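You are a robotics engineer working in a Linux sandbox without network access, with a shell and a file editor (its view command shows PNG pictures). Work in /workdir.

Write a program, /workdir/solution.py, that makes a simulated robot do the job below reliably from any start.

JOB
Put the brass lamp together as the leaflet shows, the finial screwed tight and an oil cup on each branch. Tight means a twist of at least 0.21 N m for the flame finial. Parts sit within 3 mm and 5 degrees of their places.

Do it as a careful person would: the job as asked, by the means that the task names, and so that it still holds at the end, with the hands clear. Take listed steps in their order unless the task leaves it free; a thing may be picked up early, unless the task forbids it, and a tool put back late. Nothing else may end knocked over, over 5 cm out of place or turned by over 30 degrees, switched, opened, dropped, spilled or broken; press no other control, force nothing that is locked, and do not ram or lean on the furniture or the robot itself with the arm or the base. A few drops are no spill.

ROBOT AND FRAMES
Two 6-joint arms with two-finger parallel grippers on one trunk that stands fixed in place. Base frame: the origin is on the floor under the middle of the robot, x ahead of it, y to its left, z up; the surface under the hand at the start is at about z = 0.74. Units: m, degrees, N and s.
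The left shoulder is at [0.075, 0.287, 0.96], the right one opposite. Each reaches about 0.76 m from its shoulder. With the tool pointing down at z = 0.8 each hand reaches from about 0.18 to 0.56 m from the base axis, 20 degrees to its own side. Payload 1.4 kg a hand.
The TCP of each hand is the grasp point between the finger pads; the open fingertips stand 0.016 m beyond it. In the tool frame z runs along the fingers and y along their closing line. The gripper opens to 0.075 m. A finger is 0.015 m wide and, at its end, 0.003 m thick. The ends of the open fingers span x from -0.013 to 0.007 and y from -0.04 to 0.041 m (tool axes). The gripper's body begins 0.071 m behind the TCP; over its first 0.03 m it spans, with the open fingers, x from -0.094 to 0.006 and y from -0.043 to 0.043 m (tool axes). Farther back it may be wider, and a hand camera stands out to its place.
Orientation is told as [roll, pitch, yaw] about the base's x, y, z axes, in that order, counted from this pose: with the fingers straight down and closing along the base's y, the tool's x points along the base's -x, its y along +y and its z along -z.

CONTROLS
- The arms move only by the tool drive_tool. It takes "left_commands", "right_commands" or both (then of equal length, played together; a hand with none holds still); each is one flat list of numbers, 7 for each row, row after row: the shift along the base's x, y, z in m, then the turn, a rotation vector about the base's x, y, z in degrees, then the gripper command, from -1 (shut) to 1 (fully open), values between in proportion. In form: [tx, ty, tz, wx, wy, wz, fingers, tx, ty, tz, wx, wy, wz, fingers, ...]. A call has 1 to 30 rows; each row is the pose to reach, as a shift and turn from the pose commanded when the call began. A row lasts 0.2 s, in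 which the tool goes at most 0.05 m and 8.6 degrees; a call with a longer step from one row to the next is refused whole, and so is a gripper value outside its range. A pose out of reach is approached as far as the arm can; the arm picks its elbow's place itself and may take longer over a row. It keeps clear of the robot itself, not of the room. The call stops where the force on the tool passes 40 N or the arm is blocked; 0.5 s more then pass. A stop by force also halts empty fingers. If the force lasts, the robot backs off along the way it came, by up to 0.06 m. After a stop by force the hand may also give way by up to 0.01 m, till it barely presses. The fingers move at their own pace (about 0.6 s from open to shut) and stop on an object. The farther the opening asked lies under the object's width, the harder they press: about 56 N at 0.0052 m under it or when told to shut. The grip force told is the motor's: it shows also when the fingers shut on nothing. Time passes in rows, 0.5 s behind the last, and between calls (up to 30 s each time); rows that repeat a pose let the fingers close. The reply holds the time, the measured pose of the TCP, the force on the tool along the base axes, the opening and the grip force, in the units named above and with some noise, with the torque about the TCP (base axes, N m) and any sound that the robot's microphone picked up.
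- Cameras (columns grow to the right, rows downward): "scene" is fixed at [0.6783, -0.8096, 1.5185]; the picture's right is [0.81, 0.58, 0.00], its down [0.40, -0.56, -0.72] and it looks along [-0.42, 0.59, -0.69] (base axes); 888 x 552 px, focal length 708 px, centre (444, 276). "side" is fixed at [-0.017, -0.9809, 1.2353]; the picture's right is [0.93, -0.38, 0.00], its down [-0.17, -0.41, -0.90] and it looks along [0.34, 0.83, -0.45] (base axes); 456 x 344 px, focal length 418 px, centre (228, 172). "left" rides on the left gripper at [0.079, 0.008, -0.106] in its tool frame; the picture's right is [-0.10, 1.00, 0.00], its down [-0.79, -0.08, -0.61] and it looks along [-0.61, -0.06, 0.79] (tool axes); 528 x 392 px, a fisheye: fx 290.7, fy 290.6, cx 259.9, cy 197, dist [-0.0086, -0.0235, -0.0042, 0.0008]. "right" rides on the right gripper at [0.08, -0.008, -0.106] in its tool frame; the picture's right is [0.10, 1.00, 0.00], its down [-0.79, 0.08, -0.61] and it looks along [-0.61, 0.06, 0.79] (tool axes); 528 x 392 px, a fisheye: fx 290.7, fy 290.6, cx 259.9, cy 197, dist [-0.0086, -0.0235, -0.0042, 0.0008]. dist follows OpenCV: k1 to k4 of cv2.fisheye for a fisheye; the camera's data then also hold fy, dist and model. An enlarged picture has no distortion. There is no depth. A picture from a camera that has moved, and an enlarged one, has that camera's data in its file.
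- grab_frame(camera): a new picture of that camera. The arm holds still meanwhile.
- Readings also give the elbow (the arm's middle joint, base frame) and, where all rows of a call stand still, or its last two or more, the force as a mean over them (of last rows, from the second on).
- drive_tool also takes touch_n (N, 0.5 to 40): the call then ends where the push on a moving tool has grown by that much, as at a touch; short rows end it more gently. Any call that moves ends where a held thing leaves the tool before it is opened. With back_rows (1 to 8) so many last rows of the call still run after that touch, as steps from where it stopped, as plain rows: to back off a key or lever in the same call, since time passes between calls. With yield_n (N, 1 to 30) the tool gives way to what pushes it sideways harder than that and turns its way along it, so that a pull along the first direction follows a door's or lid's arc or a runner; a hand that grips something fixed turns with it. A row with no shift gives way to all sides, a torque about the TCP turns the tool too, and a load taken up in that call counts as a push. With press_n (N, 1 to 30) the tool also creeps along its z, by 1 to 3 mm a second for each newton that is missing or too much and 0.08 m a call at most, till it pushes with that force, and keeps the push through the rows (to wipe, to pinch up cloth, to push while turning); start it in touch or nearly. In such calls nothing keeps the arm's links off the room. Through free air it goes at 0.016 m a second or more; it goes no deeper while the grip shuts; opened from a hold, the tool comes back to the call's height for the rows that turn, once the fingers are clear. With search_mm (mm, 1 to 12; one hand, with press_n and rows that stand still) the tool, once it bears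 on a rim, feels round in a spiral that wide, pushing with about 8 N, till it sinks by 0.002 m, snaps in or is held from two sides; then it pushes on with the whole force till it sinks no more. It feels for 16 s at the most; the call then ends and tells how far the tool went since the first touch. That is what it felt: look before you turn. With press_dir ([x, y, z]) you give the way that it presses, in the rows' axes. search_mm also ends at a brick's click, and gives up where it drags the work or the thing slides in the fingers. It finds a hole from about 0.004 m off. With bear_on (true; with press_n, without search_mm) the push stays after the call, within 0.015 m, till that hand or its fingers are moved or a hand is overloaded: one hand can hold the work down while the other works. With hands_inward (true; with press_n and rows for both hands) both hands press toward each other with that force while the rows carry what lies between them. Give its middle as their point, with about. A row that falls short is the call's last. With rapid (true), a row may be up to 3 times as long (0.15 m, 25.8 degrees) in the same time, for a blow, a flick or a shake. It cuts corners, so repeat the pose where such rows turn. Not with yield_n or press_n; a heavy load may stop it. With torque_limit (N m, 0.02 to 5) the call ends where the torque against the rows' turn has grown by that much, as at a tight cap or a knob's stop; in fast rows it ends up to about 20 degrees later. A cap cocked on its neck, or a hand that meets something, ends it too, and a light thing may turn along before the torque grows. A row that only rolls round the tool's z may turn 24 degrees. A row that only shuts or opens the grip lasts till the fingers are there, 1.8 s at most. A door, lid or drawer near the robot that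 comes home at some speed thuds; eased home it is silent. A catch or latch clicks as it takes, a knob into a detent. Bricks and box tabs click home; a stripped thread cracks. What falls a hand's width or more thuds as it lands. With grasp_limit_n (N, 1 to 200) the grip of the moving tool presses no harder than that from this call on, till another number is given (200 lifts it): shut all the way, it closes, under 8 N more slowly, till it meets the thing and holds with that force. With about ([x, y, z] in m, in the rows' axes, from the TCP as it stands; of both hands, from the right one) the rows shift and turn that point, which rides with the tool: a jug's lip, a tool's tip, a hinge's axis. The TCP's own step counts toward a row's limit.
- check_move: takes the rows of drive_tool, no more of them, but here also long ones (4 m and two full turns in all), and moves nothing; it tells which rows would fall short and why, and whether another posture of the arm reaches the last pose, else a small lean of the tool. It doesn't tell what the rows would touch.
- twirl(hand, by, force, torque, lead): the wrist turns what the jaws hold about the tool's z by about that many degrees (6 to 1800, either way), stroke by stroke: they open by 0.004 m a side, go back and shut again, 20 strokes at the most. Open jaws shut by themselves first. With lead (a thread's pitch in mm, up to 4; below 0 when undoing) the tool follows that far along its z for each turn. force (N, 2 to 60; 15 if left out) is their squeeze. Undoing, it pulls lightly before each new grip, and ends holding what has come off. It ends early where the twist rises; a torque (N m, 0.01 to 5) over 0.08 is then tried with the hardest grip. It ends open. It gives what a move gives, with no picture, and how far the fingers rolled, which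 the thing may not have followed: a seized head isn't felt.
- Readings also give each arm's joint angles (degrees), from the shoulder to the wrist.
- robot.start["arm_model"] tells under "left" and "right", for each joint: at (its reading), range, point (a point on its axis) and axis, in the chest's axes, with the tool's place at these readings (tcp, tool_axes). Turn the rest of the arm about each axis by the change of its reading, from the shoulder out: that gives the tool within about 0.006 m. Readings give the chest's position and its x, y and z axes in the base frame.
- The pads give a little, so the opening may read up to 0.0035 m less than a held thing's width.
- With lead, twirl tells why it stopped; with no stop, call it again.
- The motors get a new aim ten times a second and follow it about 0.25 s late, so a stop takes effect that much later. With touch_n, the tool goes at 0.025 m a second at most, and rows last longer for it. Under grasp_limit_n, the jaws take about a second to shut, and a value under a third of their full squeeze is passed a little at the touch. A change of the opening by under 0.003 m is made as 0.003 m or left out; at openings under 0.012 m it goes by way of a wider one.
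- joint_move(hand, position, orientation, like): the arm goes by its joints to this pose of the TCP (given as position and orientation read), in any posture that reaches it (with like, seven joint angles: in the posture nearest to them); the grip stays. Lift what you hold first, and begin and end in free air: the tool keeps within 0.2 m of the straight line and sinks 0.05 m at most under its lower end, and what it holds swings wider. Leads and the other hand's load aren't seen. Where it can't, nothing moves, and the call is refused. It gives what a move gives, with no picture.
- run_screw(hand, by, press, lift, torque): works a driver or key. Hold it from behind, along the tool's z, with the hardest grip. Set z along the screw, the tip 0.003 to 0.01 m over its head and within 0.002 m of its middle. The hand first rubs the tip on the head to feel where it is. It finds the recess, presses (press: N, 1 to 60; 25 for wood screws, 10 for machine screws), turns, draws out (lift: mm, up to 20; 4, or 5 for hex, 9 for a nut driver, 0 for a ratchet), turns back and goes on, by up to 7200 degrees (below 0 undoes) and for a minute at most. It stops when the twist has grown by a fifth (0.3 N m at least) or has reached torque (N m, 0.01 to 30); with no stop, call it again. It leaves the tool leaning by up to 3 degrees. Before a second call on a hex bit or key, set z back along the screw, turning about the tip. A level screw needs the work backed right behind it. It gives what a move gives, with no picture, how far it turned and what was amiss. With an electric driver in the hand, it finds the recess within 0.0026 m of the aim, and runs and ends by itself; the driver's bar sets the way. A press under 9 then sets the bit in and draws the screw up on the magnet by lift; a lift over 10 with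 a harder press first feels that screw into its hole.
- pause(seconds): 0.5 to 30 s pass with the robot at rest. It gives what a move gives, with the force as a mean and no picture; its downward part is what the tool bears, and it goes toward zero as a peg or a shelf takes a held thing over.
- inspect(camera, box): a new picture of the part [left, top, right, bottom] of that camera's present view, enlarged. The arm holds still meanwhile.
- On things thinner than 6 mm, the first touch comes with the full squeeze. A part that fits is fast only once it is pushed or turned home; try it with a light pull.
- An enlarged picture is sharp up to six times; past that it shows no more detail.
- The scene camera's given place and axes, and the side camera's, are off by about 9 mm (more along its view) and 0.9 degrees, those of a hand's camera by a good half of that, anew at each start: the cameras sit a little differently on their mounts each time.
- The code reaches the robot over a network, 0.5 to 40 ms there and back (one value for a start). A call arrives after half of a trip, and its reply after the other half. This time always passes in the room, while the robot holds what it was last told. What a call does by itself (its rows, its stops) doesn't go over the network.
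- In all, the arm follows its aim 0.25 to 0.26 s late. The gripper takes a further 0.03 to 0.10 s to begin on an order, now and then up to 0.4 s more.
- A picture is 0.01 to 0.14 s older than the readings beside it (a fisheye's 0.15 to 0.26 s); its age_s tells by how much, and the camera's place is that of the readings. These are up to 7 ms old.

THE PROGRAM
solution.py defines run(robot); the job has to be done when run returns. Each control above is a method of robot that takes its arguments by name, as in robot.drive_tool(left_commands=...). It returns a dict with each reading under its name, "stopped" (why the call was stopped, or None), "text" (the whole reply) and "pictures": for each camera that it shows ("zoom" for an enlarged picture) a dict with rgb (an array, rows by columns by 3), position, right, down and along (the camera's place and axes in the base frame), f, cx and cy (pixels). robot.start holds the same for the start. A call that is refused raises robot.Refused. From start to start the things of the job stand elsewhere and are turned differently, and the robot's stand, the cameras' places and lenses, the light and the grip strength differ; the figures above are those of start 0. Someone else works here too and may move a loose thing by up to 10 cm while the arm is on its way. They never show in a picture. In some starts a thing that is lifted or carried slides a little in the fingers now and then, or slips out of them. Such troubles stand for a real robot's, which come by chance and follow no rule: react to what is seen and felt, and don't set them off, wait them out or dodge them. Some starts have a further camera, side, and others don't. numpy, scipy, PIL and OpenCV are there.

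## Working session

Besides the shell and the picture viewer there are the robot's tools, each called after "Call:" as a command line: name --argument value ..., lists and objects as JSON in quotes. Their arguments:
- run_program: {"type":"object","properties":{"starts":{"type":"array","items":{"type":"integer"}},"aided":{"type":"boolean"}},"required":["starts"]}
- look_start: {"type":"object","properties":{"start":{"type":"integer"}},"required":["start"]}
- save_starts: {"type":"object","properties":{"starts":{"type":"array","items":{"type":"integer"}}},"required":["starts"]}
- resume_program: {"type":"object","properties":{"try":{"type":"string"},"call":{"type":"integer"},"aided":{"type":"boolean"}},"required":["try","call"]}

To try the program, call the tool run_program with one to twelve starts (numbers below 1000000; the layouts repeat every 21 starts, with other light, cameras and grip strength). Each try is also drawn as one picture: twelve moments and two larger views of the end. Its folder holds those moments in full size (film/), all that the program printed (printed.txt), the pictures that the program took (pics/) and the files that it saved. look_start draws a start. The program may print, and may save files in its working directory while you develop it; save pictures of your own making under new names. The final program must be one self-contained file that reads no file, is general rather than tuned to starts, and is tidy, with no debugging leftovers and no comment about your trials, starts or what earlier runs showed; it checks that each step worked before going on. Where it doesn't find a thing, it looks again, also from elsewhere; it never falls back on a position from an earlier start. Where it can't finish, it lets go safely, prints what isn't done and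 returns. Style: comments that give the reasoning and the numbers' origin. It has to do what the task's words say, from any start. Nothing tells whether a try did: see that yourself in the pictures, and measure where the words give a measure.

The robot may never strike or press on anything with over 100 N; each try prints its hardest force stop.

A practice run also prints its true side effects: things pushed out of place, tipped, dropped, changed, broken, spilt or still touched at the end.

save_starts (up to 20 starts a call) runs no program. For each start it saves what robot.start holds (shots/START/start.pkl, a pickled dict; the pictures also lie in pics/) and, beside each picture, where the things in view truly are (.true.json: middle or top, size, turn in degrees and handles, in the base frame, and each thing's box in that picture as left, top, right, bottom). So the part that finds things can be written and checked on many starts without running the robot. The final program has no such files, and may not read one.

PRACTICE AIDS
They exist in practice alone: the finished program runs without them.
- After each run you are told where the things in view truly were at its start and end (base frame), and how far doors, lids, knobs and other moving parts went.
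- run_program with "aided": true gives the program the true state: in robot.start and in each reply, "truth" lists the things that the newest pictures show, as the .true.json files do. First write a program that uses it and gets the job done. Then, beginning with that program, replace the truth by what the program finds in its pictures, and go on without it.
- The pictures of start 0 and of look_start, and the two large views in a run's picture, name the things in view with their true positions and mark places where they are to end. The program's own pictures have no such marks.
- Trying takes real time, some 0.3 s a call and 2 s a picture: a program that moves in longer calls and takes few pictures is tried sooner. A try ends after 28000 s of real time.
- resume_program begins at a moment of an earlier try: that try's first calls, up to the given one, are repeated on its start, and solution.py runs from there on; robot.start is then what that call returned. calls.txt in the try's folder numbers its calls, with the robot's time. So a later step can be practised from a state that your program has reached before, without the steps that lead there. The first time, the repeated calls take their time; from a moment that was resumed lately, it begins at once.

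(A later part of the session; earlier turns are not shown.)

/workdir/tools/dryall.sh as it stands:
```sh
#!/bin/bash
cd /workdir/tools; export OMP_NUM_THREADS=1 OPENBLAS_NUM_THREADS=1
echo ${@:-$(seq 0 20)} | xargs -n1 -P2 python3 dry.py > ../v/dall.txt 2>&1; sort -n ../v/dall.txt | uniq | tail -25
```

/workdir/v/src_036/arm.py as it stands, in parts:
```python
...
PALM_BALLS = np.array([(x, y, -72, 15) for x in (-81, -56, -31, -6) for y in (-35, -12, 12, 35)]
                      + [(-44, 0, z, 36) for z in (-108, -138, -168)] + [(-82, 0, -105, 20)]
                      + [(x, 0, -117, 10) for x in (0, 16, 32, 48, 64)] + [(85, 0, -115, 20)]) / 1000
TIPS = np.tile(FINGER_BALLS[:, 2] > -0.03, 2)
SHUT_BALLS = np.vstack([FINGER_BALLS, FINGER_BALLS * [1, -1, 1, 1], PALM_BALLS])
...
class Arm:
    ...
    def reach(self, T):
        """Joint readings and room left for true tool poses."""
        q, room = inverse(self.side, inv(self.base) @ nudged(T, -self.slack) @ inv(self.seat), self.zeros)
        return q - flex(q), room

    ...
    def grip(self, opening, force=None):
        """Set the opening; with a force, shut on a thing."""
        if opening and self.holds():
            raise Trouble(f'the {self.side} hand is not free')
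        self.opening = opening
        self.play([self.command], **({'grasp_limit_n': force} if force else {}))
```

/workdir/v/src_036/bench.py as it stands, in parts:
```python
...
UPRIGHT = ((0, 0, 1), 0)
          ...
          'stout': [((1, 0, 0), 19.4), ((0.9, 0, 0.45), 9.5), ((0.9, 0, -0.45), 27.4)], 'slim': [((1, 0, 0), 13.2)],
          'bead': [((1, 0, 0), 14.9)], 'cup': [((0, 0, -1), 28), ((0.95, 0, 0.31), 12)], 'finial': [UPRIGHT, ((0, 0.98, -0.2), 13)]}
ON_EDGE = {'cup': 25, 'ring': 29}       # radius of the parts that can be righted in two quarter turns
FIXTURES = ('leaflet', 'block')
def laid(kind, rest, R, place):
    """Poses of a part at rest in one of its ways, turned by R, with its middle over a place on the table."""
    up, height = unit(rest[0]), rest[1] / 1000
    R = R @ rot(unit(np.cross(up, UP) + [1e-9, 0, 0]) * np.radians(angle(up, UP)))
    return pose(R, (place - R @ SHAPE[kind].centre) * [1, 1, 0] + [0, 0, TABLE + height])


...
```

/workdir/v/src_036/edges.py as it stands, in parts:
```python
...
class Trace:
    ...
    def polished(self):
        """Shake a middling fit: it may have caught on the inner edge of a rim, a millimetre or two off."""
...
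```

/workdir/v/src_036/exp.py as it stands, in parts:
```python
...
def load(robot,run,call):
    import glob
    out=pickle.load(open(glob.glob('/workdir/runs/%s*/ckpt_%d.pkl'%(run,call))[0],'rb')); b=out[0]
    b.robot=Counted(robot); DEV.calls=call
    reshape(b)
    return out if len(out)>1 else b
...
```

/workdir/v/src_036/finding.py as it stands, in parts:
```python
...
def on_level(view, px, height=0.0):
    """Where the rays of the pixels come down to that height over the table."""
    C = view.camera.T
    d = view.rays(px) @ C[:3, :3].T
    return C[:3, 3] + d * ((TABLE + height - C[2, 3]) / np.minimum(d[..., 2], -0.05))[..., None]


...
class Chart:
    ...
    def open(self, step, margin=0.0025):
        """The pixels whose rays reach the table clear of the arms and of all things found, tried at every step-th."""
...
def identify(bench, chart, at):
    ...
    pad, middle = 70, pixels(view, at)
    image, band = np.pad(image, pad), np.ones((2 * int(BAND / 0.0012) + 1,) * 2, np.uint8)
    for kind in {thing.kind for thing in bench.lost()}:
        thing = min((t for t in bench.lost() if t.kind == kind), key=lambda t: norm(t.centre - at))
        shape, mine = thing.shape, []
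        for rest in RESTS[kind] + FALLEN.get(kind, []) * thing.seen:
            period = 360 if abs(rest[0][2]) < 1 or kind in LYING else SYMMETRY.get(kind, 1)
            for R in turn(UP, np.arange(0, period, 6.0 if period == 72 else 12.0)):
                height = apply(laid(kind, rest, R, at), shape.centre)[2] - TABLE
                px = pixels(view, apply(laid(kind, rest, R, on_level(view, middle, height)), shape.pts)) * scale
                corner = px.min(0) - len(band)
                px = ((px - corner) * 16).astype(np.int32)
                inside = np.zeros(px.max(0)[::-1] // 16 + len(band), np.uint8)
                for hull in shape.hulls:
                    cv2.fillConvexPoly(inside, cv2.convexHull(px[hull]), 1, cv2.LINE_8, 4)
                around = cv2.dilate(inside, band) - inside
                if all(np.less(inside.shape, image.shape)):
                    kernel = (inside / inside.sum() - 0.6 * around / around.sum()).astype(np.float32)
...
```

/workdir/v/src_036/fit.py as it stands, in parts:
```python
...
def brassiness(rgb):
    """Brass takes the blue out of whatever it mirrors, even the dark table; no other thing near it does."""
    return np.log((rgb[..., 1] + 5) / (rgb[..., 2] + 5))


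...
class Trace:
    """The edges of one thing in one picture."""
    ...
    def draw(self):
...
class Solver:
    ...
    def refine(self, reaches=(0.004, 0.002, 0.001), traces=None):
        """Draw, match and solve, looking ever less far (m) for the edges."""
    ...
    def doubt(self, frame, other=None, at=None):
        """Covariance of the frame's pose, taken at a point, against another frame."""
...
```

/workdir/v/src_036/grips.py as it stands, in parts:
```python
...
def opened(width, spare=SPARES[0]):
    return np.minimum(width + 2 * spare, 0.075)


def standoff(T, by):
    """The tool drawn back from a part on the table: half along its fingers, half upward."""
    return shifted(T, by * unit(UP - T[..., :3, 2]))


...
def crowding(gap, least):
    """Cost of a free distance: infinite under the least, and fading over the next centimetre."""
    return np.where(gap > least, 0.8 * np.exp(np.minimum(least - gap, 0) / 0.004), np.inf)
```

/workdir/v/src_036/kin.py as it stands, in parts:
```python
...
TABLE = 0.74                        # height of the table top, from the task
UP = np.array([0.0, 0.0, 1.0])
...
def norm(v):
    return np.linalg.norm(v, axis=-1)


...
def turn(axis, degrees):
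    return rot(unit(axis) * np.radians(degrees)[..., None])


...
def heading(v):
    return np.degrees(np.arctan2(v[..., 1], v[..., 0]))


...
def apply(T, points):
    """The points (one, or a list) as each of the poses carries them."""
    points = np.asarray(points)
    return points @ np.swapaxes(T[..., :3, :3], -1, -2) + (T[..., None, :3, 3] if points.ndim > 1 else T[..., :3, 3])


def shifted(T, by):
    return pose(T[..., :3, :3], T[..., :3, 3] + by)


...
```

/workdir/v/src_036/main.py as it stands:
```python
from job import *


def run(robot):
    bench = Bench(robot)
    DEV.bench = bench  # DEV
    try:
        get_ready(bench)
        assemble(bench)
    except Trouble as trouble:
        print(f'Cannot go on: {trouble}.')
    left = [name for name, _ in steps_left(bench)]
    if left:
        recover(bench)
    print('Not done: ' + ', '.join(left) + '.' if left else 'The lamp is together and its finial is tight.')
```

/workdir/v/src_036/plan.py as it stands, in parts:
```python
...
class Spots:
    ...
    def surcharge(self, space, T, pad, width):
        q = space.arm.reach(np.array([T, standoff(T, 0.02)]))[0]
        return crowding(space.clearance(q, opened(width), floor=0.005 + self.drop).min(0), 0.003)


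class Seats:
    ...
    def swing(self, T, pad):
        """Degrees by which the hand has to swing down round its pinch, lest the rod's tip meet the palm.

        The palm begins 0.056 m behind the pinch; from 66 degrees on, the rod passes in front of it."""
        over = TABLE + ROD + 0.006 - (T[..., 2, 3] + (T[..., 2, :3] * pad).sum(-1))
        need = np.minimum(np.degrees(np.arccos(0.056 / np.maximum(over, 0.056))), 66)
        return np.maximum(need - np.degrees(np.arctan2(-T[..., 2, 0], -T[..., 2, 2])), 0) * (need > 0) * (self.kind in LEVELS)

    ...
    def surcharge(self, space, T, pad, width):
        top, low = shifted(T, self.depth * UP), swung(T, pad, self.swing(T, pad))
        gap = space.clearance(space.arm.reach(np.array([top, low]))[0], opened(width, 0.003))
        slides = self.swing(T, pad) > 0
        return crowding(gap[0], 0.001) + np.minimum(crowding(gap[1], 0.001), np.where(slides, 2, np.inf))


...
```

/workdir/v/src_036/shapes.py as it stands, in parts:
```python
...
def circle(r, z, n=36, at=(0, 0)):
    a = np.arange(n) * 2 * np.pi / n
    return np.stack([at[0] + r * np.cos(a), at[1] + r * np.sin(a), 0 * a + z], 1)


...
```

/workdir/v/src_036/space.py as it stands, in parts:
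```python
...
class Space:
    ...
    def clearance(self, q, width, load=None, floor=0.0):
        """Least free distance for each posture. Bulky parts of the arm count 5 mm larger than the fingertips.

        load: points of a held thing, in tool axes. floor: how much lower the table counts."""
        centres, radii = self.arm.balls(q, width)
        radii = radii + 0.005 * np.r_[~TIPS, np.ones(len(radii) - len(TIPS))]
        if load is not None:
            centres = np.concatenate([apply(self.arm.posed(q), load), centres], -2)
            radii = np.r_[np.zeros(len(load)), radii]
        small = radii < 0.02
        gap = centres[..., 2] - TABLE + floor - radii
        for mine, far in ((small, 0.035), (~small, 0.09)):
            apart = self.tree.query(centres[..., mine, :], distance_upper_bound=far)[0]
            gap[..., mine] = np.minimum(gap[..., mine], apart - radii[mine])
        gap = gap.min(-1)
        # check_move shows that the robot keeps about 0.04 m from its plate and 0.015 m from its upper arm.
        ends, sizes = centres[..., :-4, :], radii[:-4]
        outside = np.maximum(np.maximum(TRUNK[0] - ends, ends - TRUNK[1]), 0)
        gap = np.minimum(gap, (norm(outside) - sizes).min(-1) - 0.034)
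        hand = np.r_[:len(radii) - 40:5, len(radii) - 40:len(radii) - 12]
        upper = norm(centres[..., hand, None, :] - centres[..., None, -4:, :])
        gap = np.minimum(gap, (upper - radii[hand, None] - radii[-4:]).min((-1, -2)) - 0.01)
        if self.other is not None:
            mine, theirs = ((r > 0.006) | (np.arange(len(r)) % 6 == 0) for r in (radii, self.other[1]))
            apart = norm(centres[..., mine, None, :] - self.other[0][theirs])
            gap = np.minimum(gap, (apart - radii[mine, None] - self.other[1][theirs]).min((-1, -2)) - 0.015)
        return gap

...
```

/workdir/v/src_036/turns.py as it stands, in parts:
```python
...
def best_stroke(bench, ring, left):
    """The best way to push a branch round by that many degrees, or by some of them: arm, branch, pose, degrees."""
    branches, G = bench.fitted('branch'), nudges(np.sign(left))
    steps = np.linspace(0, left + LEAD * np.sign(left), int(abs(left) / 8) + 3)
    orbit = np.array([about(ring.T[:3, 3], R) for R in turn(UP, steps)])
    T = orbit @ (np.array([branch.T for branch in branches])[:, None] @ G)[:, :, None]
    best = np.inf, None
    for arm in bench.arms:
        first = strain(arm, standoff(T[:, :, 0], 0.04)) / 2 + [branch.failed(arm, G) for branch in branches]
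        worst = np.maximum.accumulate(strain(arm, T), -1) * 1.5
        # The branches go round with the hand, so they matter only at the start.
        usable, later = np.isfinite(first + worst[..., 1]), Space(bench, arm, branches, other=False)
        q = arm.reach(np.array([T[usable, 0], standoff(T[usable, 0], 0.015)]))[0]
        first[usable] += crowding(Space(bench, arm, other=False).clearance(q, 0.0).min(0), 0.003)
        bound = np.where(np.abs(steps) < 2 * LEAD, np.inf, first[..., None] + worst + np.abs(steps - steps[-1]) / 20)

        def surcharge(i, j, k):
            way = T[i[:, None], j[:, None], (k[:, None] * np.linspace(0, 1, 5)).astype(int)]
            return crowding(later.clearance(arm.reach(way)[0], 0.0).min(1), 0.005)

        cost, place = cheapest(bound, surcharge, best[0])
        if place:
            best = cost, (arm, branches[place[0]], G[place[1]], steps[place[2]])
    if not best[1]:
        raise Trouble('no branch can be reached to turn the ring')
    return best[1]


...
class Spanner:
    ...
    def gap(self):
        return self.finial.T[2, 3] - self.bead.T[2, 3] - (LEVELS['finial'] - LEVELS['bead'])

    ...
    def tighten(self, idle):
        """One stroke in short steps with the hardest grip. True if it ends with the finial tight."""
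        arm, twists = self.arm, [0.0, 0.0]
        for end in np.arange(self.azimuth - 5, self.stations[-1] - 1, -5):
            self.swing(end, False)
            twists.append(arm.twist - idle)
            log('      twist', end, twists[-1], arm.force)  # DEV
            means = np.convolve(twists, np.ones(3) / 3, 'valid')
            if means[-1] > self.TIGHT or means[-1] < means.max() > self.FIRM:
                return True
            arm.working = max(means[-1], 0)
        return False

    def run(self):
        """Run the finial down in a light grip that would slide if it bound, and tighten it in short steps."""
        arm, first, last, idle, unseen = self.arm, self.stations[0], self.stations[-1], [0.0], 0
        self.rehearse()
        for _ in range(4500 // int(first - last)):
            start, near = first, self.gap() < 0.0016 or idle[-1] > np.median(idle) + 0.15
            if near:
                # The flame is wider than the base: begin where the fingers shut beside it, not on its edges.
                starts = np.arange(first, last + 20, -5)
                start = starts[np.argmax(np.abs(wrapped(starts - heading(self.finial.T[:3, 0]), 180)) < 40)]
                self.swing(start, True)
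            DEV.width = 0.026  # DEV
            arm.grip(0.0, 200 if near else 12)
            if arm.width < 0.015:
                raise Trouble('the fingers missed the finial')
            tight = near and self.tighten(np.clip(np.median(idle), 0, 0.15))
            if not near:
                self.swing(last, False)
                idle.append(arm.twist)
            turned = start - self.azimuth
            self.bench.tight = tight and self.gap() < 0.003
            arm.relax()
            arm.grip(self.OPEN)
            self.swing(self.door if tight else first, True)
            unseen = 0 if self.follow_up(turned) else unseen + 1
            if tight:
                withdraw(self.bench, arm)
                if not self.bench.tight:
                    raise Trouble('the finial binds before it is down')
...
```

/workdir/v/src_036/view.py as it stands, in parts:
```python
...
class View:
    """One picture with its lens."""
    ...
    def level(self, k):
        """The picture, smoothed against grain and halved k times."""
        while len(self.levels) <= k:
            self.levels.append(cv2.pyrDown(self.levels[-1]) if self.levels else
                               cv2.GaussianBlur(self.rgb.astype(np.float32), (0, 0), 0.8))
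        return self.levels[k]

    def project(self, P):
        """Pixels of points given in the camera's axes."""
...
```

```bash
cd /workdir; sed -n 28,191p src/edges.py
```

```text
    hidden(eye, points) tells which points other things hide."""
    POINTS = 110        # along a whole outline
    READINGS = 25       # errors of neighbouring points go together: an outline is worth about so many
    BLUR = 0.0006       # radians by which a camera's blur may swell a bright thing
    SLACK = 0.0002      # m: how far the real edges lie off the drawn shapes

    def __init__(self, view, camera, shape, guess, cov, hidden):
        self.view, self.camera, self.shape, self.hidden = view, camera, shape, hidden
        self.guess, self.cov, self.T = guess, cov, guess
        self.quality = self.surprise = self.share = 0.0

    def draw(self):
        """Lay out points along the visible edges; false if there are too few."""
        view, seen = self.view, inv(self.camera) @ self.T
        centre = apply(seen, self.shape.centre)
        if centre[2] < 0.02:
            return False
        X, px, normal, kind = self.shape.contour(view, seen, self.POINTS)
        keep = (px > 2).all(1) & (px < [view.w - 3, view.h - 3]).all(1)
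        if keep.any():
            keep[keep] = ~self.hidden(self.camera[:3, 3], apply(self.T, X[keep]))
        self.X, self.px, self.normal, self.kind = X[keep], px[keep], normal[keep], kind[keep]
        self.share = keep.mean()
        self.scale = view.f / np.linalg.norm(centre)
        self.sigma = np.hypot(0.35, self.SLACK * self.scale)
        return keep.sum() > 11

    def probe(self, reach):
        """Score the picture along each point's normal, reach pixels either way, and keep the peaks."""
        k = int(np.clip(np.ceil(np.log2(reach / 12)), 0, 3))
        n = int(np.ceil(reach / 2 ** k)) + 3
        s = np.arange(-n, n + 1.0)
        at = (self.px[:, None] / 2 ** k + self.normal[:, None] * s[:, None]).astype(np.float32)
        line = cv2.remap(self.view.level(k), at[..., 0], at[..., 1], cv2.INTER_LINEAR,
                         borderMode=cv2.BORDER_REPLICATE)
        step = line[:, 3:-1] - line[:, 1:-3]
        score = edge_score(line[:, :-4], line[:, 4:], step, self.kind[:, None])
        g = np.sqrt((step * step).sum(-1))
        before, here, after = g[:, :-2], g[:, 1:-1], g[:, 2:]
        peak = (here >= before) & (here > after)
        self.score = score[:, 1:-1] * peak
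        self.place = (s[3:-3] + 0.5 * (before - after) / np.where(peak, before - 2 * here + after, 1e9)) * 2 ** k
        self.grain = 2 ** k

    def offsets(self):
        """How far the points are now from where they were drawn, and how that changes with the pose."""
        world = apply(self.T, self.X)
        P = (world - self.camera[:3, 3]) @ self.camera[:3, :3]
        px = self.view.project(P[:, None] + 1e-5 * np.eye(4, 3))
        slope = np.einsum('ij,njk->nki', self.camera[:3, :3], (px[:, :3] - px[:, 3:]) / 1e-5)
        return px[:, 3] - self.px, np.concatenate([slope, np.cross((world - self.T[:3, 3])[:, None], slope)], 2)

    def match(self, width):
        """Pair each point with the best peak about width pixels near; gives slopes, gaps and weights."""
        moved, slope = self.offsets()
        width = max(width, 1.2 * self.grain, 2 * self.sigma)
        gap = self.place - (moved * self.normal).sum(1)[:, None]
        pull = self.score / (1 + (gap / width) ** 2) ** 2
        best = np.arange(len(gap)), pull.argmax(1)
        self.gap, self.found = gap[best], self.score[best]
        weight = pull[best] * self.READINGS / self.POINTS / max(self.sigma, 0.3 * width) ** 2
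        return np.einsum('nk,nki->ni', self.normal, slope), self.gap, weight

    def solve(self, J, gap, weight, swell=0.0):
        """One step of least squares between the gaps and the first guess.

        The whole outline may be swollen by some pixels, so a thin thing's width says little of its distance."""
        self.A, b = J.T @ (J * weight[:, None]), J.T @ (weight * gap)
        if swell:
            alike = weight * (self.kind != CREASE)
            share = J.T @ alike / (alike.sum() + swell ** -2)
            self.A, b = self.A - np.outer(share, J.T @ alike), b - share * (alike @ gap)
        before = difference(self.T, self.guess)
        pull = np.linalg.solve(np.eye(6) + self.A @ self.cov, b + self.A @ before)
        after = self.cov @ pull
        self.T, self.b, self.surprise = nudged(self.guess, after), pull, float(pull @ after)

    def shift(self, by):
        """Move the shape so that its outline shifts by so many pixels."""
        for _ in range(2):
            moved, slope = self.offsets()
            weight = 1 / len(moved) / (1 + 0.0005 * self.scale) ** 2
            self.solve(slope.reshape(-1, 6), (by - moved).ravel(), np.full(moved.size, weight))

    def refine(self, reaches):
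        """Draw, match and solve, looking ever less far (m) for the edges. Gives the share borne out."""
        self.quality = 0.0
        for reach in reaches:
            if not self.draw():
                return 0.0
            reach = max(reach * self.scale, 3.0)
            self.probe(reach)
            for share in (0.6, 0.35, 0.2):
                self.solve(*self.match(share * reach), np.hypot(0.6 * self.sigma, self.BLUR * self.view.f))
        self.match(0)
        self.quality = float(np.mean(np.clip(self.found / 0.3, 0, 1) * (np.abs(self.gap) < 1 + 1.6 * self.sigma)))
        return self.quality

    def slide(self, reach):
        """The best few shifts of the whole outline within reach pixels."""
        detail = min(self.shape.detail * self.scale, reach / 5)
        k = int(np.clip(np.floor(np.log2(max(detail, 1))), 0, 3))
        n = int(np.ceil(reach / 2 ** k))
        at = np.rint(self.px / 2 ** k).astype(int)
        low, pad = at.min(0), n + 3
        high = at.max(0) + 2 * pad + 1
        image = cv2.copyMakeBorder(self.view.level(k), pad, pad + 1, pad, pad + 1, cv2.BORDER_REPLICATE)
        image = image[low[1]:high[1], low[0]:high[0]]
        at = at - low + pad
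        steps = np.array([[1, 0], [1, 1], [0, 1], [-1, 1], [-1, 0], [-1, -1], [0, -1], [1, -1]])
        way = np.rint(np.arctan2(self.normal[:, 1], self.normal[:, 0]) * 4 / np.pi).astype(int) % 8
        total = np.zeros((2 * n + 1, 2 * n + 1), np.float32)
        for w, kind in set(zip(way, self.kind)):
            mine = at[(way == w) & (self.kind == kind)]
            (x0, y0), (x1, y1), (dx, dy) = mine.min(0) - n - 1, mine.max(0) + n + 2, steps[w]
            inner, outer = image[y0 - dy:y1 - dy, x0 - dx:x1 - dx], image[y0 + dy:y1 + dy, x0 + dx:x1 + dx]
            along = image[y0 + dx:y1 + dx, x0 - dy:x1 - dy] - image[y0 - dx:y1 - dx, x0 + dy:x1 + dy]
            step = outer - inner
            a, b = (step * step).sum(-1), (along * along).sum(-1)
            score = (edge_score(inner, outer, step, kind) * a / (a + 2 * b + 4)).astype(np.float32)
            score = (score + cv2.dilate(score, np.ones((3, 3)))) / 2
            for x, y in mine - [x0, y0]:
                total += score[y - n:y + n + 1, x - n:x + n + 1]
        grid = np.arange(-n, n + 1) * 2.0 ** k
        total = total * (1 - 0.2 * (grid ** 2 + grid[:, None] ** 2) / reach ** 2)
        y, x = np.nonzero(total >= cv2.dilate(total, np.ones((5, 5))))
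        order = np.argsort(-total[y, x])[:3]
        return [np.array([grid[x[i]], grid[y[i]]]) for i in order if total[y[i], x[i]] > 0.6 * total.max()]

    @property
    def worth(self):
        """Quality, less a toll for lying far outside the doubt of the guess."""
        return self.quality - 0.01 * max(self.surprise - 8, 0)

    def search(self, starts=()):
        """The best fit within the doubt of the guess, begun from the guess and from any further poses."""
        best = copy.copy(self)
        for T in (self.guess, *starts):
            self.T = T
            if not self.draw():
                continue
            slope = self.offsets()[1].mean(0)
            reach = 3.5 * np.sqrt(np.linalg.eigvalsh(slope @ self.cov @ slope.T)[-1] + 1e-9)
            near = reach < max(0.002 * self.scale, 3)
            for by in [None] if near else self.slide(min(reach + 2, 250)):
                trial = copy.copy(self)
                if by is not None:
                    trial.shift(by)
                trial.refine((0.002, 0.001) if near and not starts else (0.003, 0.002, 0.001))
                best = trial if trial.worth > best.worth else best
                if best.worth > 0.85:
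                    return best
        return best.polished()

    def polished(self):
        """Shake a middling fit: it may have caught on the inner edge of a rim, a millimetre or two off."""
        best, draw = self, np.random.default_rng(0)
        for _ in range(8):
            if 0.4 < best.worth < 0.85:
                trial, ray = copy.copy(best), best.T[:3, 3] - self.camera[:3, 3]
                trial.T = nudged(best.T, draw.normal(0, [0.001] * 3 + [0.015, 0.015, 0.04]) + np.r_[ray, 0, 0, 0] * draw.normal(0, 0.015))
                trial.refine((0.0015, 0.001))
                best = trial if trial.worth > best.worth else best
        return best
```

```bash
cd /workdir; cat > tools/lying.py <<'E'
import sys,glob,json; sys.path.insert(0,'/workdir/src')
from exp import *
DEV.on=False
class R: start={}; Refused=Exception
def views(run,at,lo,hi):
    for f in sorted(glob.glob(f'/workdir/runs/{run}/pics/*_zoom.json')):
        n=int(f.split('/')[-1].split('_')[0])
        if not lo<n<hi: continue
        p=json.load(open(f)); p['rgb']=cv2.imread(f[:-4]+'png')[:,:,::-1].copy(); v=View(p)
        P=apply(inv(v.read),at); px=v.project(P); s=v.f/norm(P)
        if P[2]>0 and norm(px-[v.w/2,v.h/2])/s<0.03 and v.w/s<0.13: yield n,v
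if __name__=='__main__':
  ims=[]
  for run,call,at,lo,hi in (('036_start108',1407,[.369,-.53,.76],1200,1900),('036_start110',1459,[.395,.102,.76],1200,1900),('036_start116',1474,[.682,-.213,.76],1200,1900)):
    c=max((int(f.split('_')[-1][:-4]) for f in glob.glob(f'runs/{run}/ckpt*')),key=lambda k:-abs(k-call)); b=load(R,run,c); seen=[]
    for n,v in views(run,np.array(at),lo,hi):
        if any(norm(v.read[:3,3]-s)<0.02 for s in seen): continue
        seen.append(v.read[:3,3]); scene=v.read[2,3]>1.35; C=b.cameras['scene'].T if scene else v.read; v.camera=type('c',(),{'T':C})
        m=brassiness(v.level(0)); m=m>np.percentile(m,10)+0.35; y,x=np.nonzero(m); p=on_level(v,np.array([np.median(x),np.median(y)]),0.02)
        res=[]
        for roll in (0,18,36,54):
          for uz in (0.2,0.4):
            for yaw in range(0,360,30):
                T=laid('cup',((np.cos(np.radians(roll)),np.sin(np.radians(roll)),uz),12),turn(UP,yaw),p)
                t=Trace(v,C,SHAPE['cup'],T,doubt([0.005,0.005,0.002 if scene else 0.01],[8,8,12]),lambda e,X:np.zeros(len(X),bool))
                t.refine((0.006,0.003,0.002,0.001)); res.append((t.quality,t))
        res=sorted(res,key=lambda r:-r[0])[:4]; res=sorted(((t.quality,t) for t in (r[1].polished() for r in res)),key=lambda r:-r[0])
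        for q,t in res[:2]: print(run,n,'scene' if scene else 'hand','q %.2f'%q,'upz %.2f roll %.0f'%(t.T[2,2],heading(t.T[2,:3])%72),'axis %.0f'%heading(t.T[:3,2]),'low %.1f h %.1f'%((apply(t.T,SHAPE['cup'].pts)[:,2].min()-TABLE)*1000,(t.T[2,3]-TABLE)*1000))
        t=res[0][1]; t.draw(); im=v.rgb[:,:,::-1].copy()
        for px in t.px: cv2.circle(im,tuple(px.astype(int)),4,(0,255,0),-1)
        ims.append(cv2.resize(im,(260,260)))
        if len(seen)>2: break
  cv2.imwrite('v/m.png',np.vstack([np.hstack((ims+[0*ims[0]]*5)[k:k+5]) for k in range(0,len(ims),5)]))
E
time python3 tools/lying.py
```

```text
036_start108 1303 hand q 0.69 upz 0.40 roll 58 axis -75 low -5.0 h 5.9
036_start108 1303 hand q 0.68 upz 0.50 roll 65 axis -80 low -6.5 h 3.7
036_start108 1357 hand q 0.75 upz 0.17 roll 44 axis -56 low -13.0 h 6.6
036_start108 1357 hand q 0.74 upz 0.20 roll 54 axis -66 low -11.7 h 6.3
036_start108 1360 hand q 0.67 upz 0.17 roll 70 axis -80 low -11.1 h 5.4
036_start108 1360 hand q 0.65 upz 0.21 roll 1 axis -82 low -9.7 h 5.7
036_start110 1492 hand q 0.58 upz 0.17 roll 58 axis 136 low -7.5 h 11.0
036_start110 1492 hand q 0.57 upz 0.05 roll 63 axis 144 low -7.3 h 13.9
036_start110 1495 hand q 0.55 upz 0.23 roll 17 axis -161 low -6.2 h 10.6
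036_start110 1495 hand q 0.55 upz 0.00 roll 47 axis 105 low -9.6 h 14.8
036_start110 1536 hand q 0.55 upz 0.22 roll 56 axis 170 low -4.8 h 12.3
036_start110 1536 hand q 0.54 upz 0.32 roll 53 axis 144 low -3.7 h 10.2
036_start116 1448 hand q 0.55 upz 0.47 roll 65 axis 8 low -6.9 h 3.4
036_start116 1448 hand q 0.46 upz 0.09 roll 68 axis 10 low -9.6 h 9.7
036_start116 1451 hand q 0.47 upz 0.58 roll 42 axis 14 low -2.0 h 7.6
036_start116 1451 hand q 0.46 upz 0.60 roll 36 axis 22 low -2.3 h 7.0
036_start116 1483 hand q 0.88 upz 0.35 roll 51 axis 28 low -4.9 h 7.9
036_start116 1483 hand q 0.88 upz 0.35 roll 51 axis 28 low -5.0 h 8.0
real	0m13.253s
user	0m12.256s
sys	0m0.198s
```

View /workdir/v/m.png

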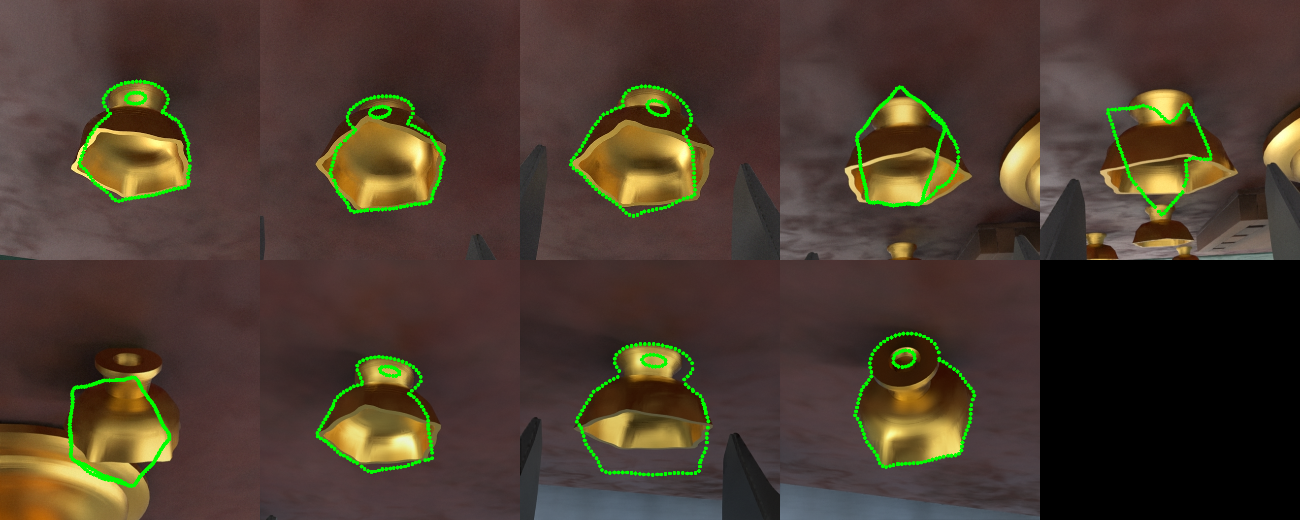

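```bash
cd /workdir; sed -i "s/\[.369,-.53,.76\],1200,1900/[.369,-.53,.76],1370,2100/; s/\[.395,.102,.76\],1200,1900/[.395,.102,.76],1500,1900/; s/\[.682,-.213,.76\],1200,1900/[.682,-.213,.76],1455,1900/; s/v.w\/s<0.13/v.w\/s<0.16/" tools/lying.py; python3 tools/lying.py
```

```text
036_start108 1398 hand q 0.86 upz 0.41 roll 42 axis -18 low -6.5 h 4.8
036_start108 1398 hand q 0.85 upz 0.40 roll 43 axis -19 low -7.2 h 4.3
036_start108 1536 hand q 0.96 upz 0.40 roll 42 axis -18 low -7.7 h 4.0
036_start108 1536 hand q 0.96 upz 0.40 roll 40 axis -18 low -8.0 h 3.9
036_start108 1968 hand q 0.86 upz 0.05 roll 28 axis -23 low -18.7 h 4.6
036_start108 1968 hand q 0.86 upz 0.40 roll 41 axis -18 low -9.6 h 1.9
036_start110 1536 hand q 0.55 upz 0.22 roll 56 axis 170 low -4.8 h 12.3
036_start110 1536 hand q 0.54 upz 0.32 roll 53 axis 144 low -3.7 h 10.2
036_start110 1546 hand q 0.54 upz 0.18 roll 11 axis -117 low -4.4 h 13.2
036_start110 1546 hand q 0.53 upz 0.20 roll 2 axis 62 low -5.3 h 10.4
036_start110 1736 hand q 0.63 upz 0.06 roll 21 axis -132 low -11.8 h 10.6
036_start110 1736 hand q 0.63 upz 0.22 roll 43 axis 126 low -22.9 h -4.7
036_start116 1483 hand q 0.88 upz 0.35 roll 51 axis 28 low -4.9 h 7.9
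036_start116 1483 hand q 0.88 upz 0.35 roll 51 axis 28 low -5.0 h 8.0
036_start116 1494 hand q 0.66 upz 0.40 roll 45 axis 30 low -5.8 h 5.5
036_start116 1494 hand q 0.55 upz 0.34 roll 36 axis 28 low -6.4 h 7.5
036_start116 1507 hand q 0.98 upz 0.36 roll 52 axis 28 low -9.1 h 3.5
036_start116 1507 hand q 0.97 upz 0.36 roll 52 axis 28 low -9.1 h 3.4
```

View /workdir/v/m.png

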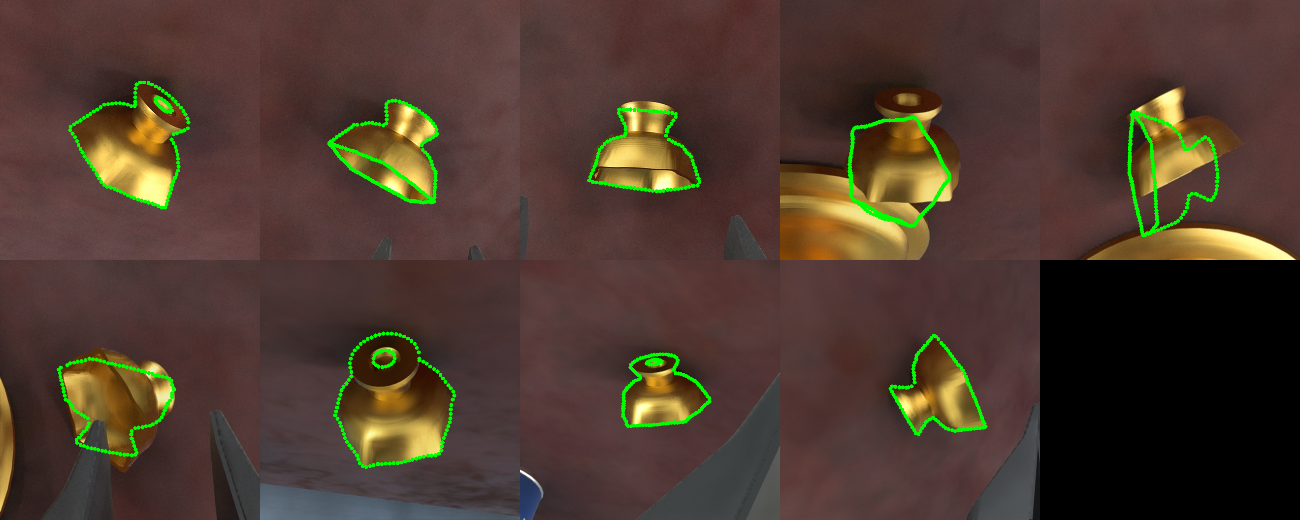

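```bash
cd /workdir; tools/ed <<'E'
sub('bench.py',
("""          'bead': [((1, 0, 0), 14.9)], 'cup': [((0, 0, -1), 28), ((0.95, 0, 0.31), 12)], 'finial': [UPRIGHT, ((0, 0.98, -0.2), 13)]}
""","""          'bead': [((1, 0, 0), 14.9)], 'finial': [UPRIGHT, ((0, 0.98, -0.2), 13)],
          'cup': [((0, 0, -1), 28)] + [((x, y, 0.41), 11) for x, y, _ in circle(1, 0, 20)[:4]]}
TWO_ENDED = ('stout', 'slim', 'bead')       # these are alike either way up
"""))
sub('finding.py',
("""                height = apply(laid(kind, rest, R, at), shape.centre)[2] - TABLE
""","""                T = laid(kind, rest, R, at)
                if kind in TWO_ENDED and T[0, 2] > 0.01:    # the near end counts as the top: the hand comes from there
                    continue
                height = apply(T, shape.centre)[2] - TABLE
"""))
sub('arm.py',
("""                      + [(-44, 0, z, 36) for z in (-108, -138, -168)] + [(-82, 0, -105, 20)]
""","""                      + [(-44, 0, z, 36) for z in (-108, -138, -168)] + [(-82, 0, -105, 20)]
                      + [(x, y, -97, 18) for x in (-82, -10) for y in (-27, 27)]
"""))
sub('space.py',
("""        hand = np.r_[:len(radii) - 40:5, len(radii) - 40:len(radii) - 12]
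""","""        links = len(radii) - 12
        hand = np.r_[:links - len(PALM_BALLS):5, links - len(PALM_BALLS):links]
"""))
sub('plan.py',
("""        q = space.arm.reach(np.array([T, standoff(T, 0.02)]))[0]
""","""        q = space.arm.reach(np.array([T, standoff(T, 0.025), standoff(T, 0.05)]))[0]
"""),
("""        gap = space.clearance(space.arm.reach(np.array([top, low]))[0], opened(width, 0.003))
        slides = self.swing(T, pad) > 0
        return crowding(gap[0], 0.001) + np.minimum(crowding(gap[1], 0.001), np.where(slides, 2, np.inf))
""","""        gap = space.clearance(space.arm.reach(np.array([shifted(top, 0.02 * UP), top, low]))[0], opened(width, 0.003))
        slides = self.swing(T, pad) > 0
        return crowding(gap[:2].min(0), 0.001) + np.minimum(crowding(gap[2], 0.001), np.where(slides, 2, np.inf))
"""))
sub('turns.py',
("""        q = arm.reach(np.array([T[usable, 0], standoff(T[usable, 0], 0.015)]))[0]
""","""        q = arm.reach(np.array([standoff(T[usable, 0], by) for by in (0, 0.018, 0.04)]))[0]
"""),
('''        """One stroke in short steps with the hardest grip. True if it ends with the finial tight."""
''','''        """One stroke in short steps with the hardest grip, till the twist is high or stalls. Gives its peak."""
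'''),
("""            if means[-1] > self.TIGHT or means[-1] < means.max() > self.FIRM:
                return True
            arm.working = max(means[-1], 0)
        return False
""","""            if means[-1] > self.TIGHT or means[-1] < means.max() > self.FIRM:
                break
            arm.working = max(means[-1], 0)
        return means.max()
"""),
("""        arm, first, last, idle, unseen = self.arm, self.stations[0], self.stations[-1], [0.0], 0
""","""        arm, first, last, idle, unseen, peak = self.arm, self.stations[0], self.stations[-1], [0.0], 0, 0.0
"""),
("""            start, near = first, self.gap() < 0.0016 or idle[-1] > np.median(idle) + 0.15
""","""            start, firm = first, peak > self.FIRM       # a twist that has stalled gets one more stroke
            near = firm or self.gap() < 0.0016 or idle[-1] > np.median(idle) + 0.15
"""),
("""            tight = near and self.tighten(np.clip(np.median(idle), 0, 0.15))
            if not near:
                self.swing(last, False)
                idle.append(arm.twist)
            turned = start - self.azimuth
""","""            if near:
                peak = self.tighten(np.clip(np.median(idle), 0, 0.15))
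            else:
                self.swing(last, False)
                idle.append(arm.twist)
            turned, tight = start - self.azimuth, firm or peak > self.TIGHT
"""))
E
python3 tools/names.py; sed -n 1,60p src/kin.py; sed -n 1,40p src/shapes.py
```

```text
import copy
from collections import Counter
from contextlib import contextmanager, suppress
from functools import partial
from itertools import product

import cv2
import numpy as np
from scipy.linalg import block_diag
from scipy.spatial import ConvexHull, cKDTree
from scipy.spatial.transform import Rotation

TABLE = 0.74                        # height of the table top, from the task
UP = np.array([0.0, 0.0, 1.0])
DOWN = np.diag([-1.0, 1.0, -1.0])   # the tool's axes at orientation [0, 0, 0]
SIDES = ('left', 'right')


class Trouble(Exception):
    """A step did not work out. The caller may try it another way."""


class Missing(Trouble):
    """A part was looked for from every side and not found."""


# --- Poses: 4 x 4 matrices, alone or in stacks ---------------------------------------------------------------

def norm(v):
    return np.linalg.norm(v, axis=-1)


def unit(v):
    v = np.asarray(v, float)
    return v / (norm(v)[..., None] + 1e-12)


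def rot(v):
    """Rotation matrix of a rotation vector in radians."""
    v = np.asarray(v, float)
    a = np.sqrt((v * v).sum(-1))[..., None, None] + 1e-9
    K = np.zeros(v.shape + (3,))
    K[..., [2, 0, 1], [1, 2, 0]], K[..., [1, 2, 0], [2, 0, 1]] = v, -v
    return np.eye(3) + np.sin(a) / a * K + (1 - np.cos(a)) / (a * a) * (K @ K)


def rotvec(R):
    return Rotation.from_matrix(R).as_rotvec()


def turn(axis, degrees):
    return rot(unit(axis) * np.radians(degrees)[..., None])


def angle(a, b):
    """Degrees between two directions."""
    return np.degrees(np.arccos(np.clip((unit(a) * unit(b)).sum(-1), -1, 1)))


def heading(v):
from view import *

BRASS, HOLE, CREASE, PLAIN = range(4)


class Shape:
    """A solid made of convex pieces, with the sharp edges that show inside its outline."""

    def __init__(self, kind=BRASS):
        self.kind = kind
        self.pts, self.hulls, self.lines = np.zeros((0, 3)), [], []
        self.planes = self.cloud = None
        self.mouth, self.solid = np.inf, None

    def points(self, mm):
        mm = np.asarray(mm, float)
        index = len(self.pts) + np.arange(mm.size // 3).reshape(mm.shape[:-1])
        self.pts = np.vstack([self.pts, mm.reshape(-1, 3) / 1000])
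        return index

    def piece(self, mm):
        self.hulls.append(self.points(mm).ravel())
        return self

    def lathe(self, profile, at=(0, 0), n=36):
        """A turned body from (radius, height) pairs, cut into convex pieces at its hollows."""
        rings = self.points([circle(r, z, n, at) for r, z in profile])
        d = np.diff(np.array(profile, float), axis=0)
        hollows = 1 + np.flatnonzero(d[:-1, 0] * d[1:, 1] - d[:-1, 1] * d[1:, 0] < 0)
        cuts = [0, *hollows, len(profile) - 1]
        self.hulls += [rings[a:b + 1].ravel() for a, b in zip(cuts, cuts[1:])]
        return self

    def edge(self, mm, kind, facing=1):
        """A closed sharp edge, counter-clockwise from above, on a face that looks up (1) or down (-1)."""
        i = self.points(mm)[::facing]
        self.lines.append(np.stack([i, np.roll(i, -1), 0 * i + kind, 0 * i + facing], 1))
        return self

    def finish(self):
```

```bash
cd /workdir; cp v/dall.txt v/dall_old.txt; time tools/dryall.sh 2>&1 | tail -30
```

```text
Still running in the background as job /tmp/bash_jobs.1000/d105d60688ec (pid 8789).
```

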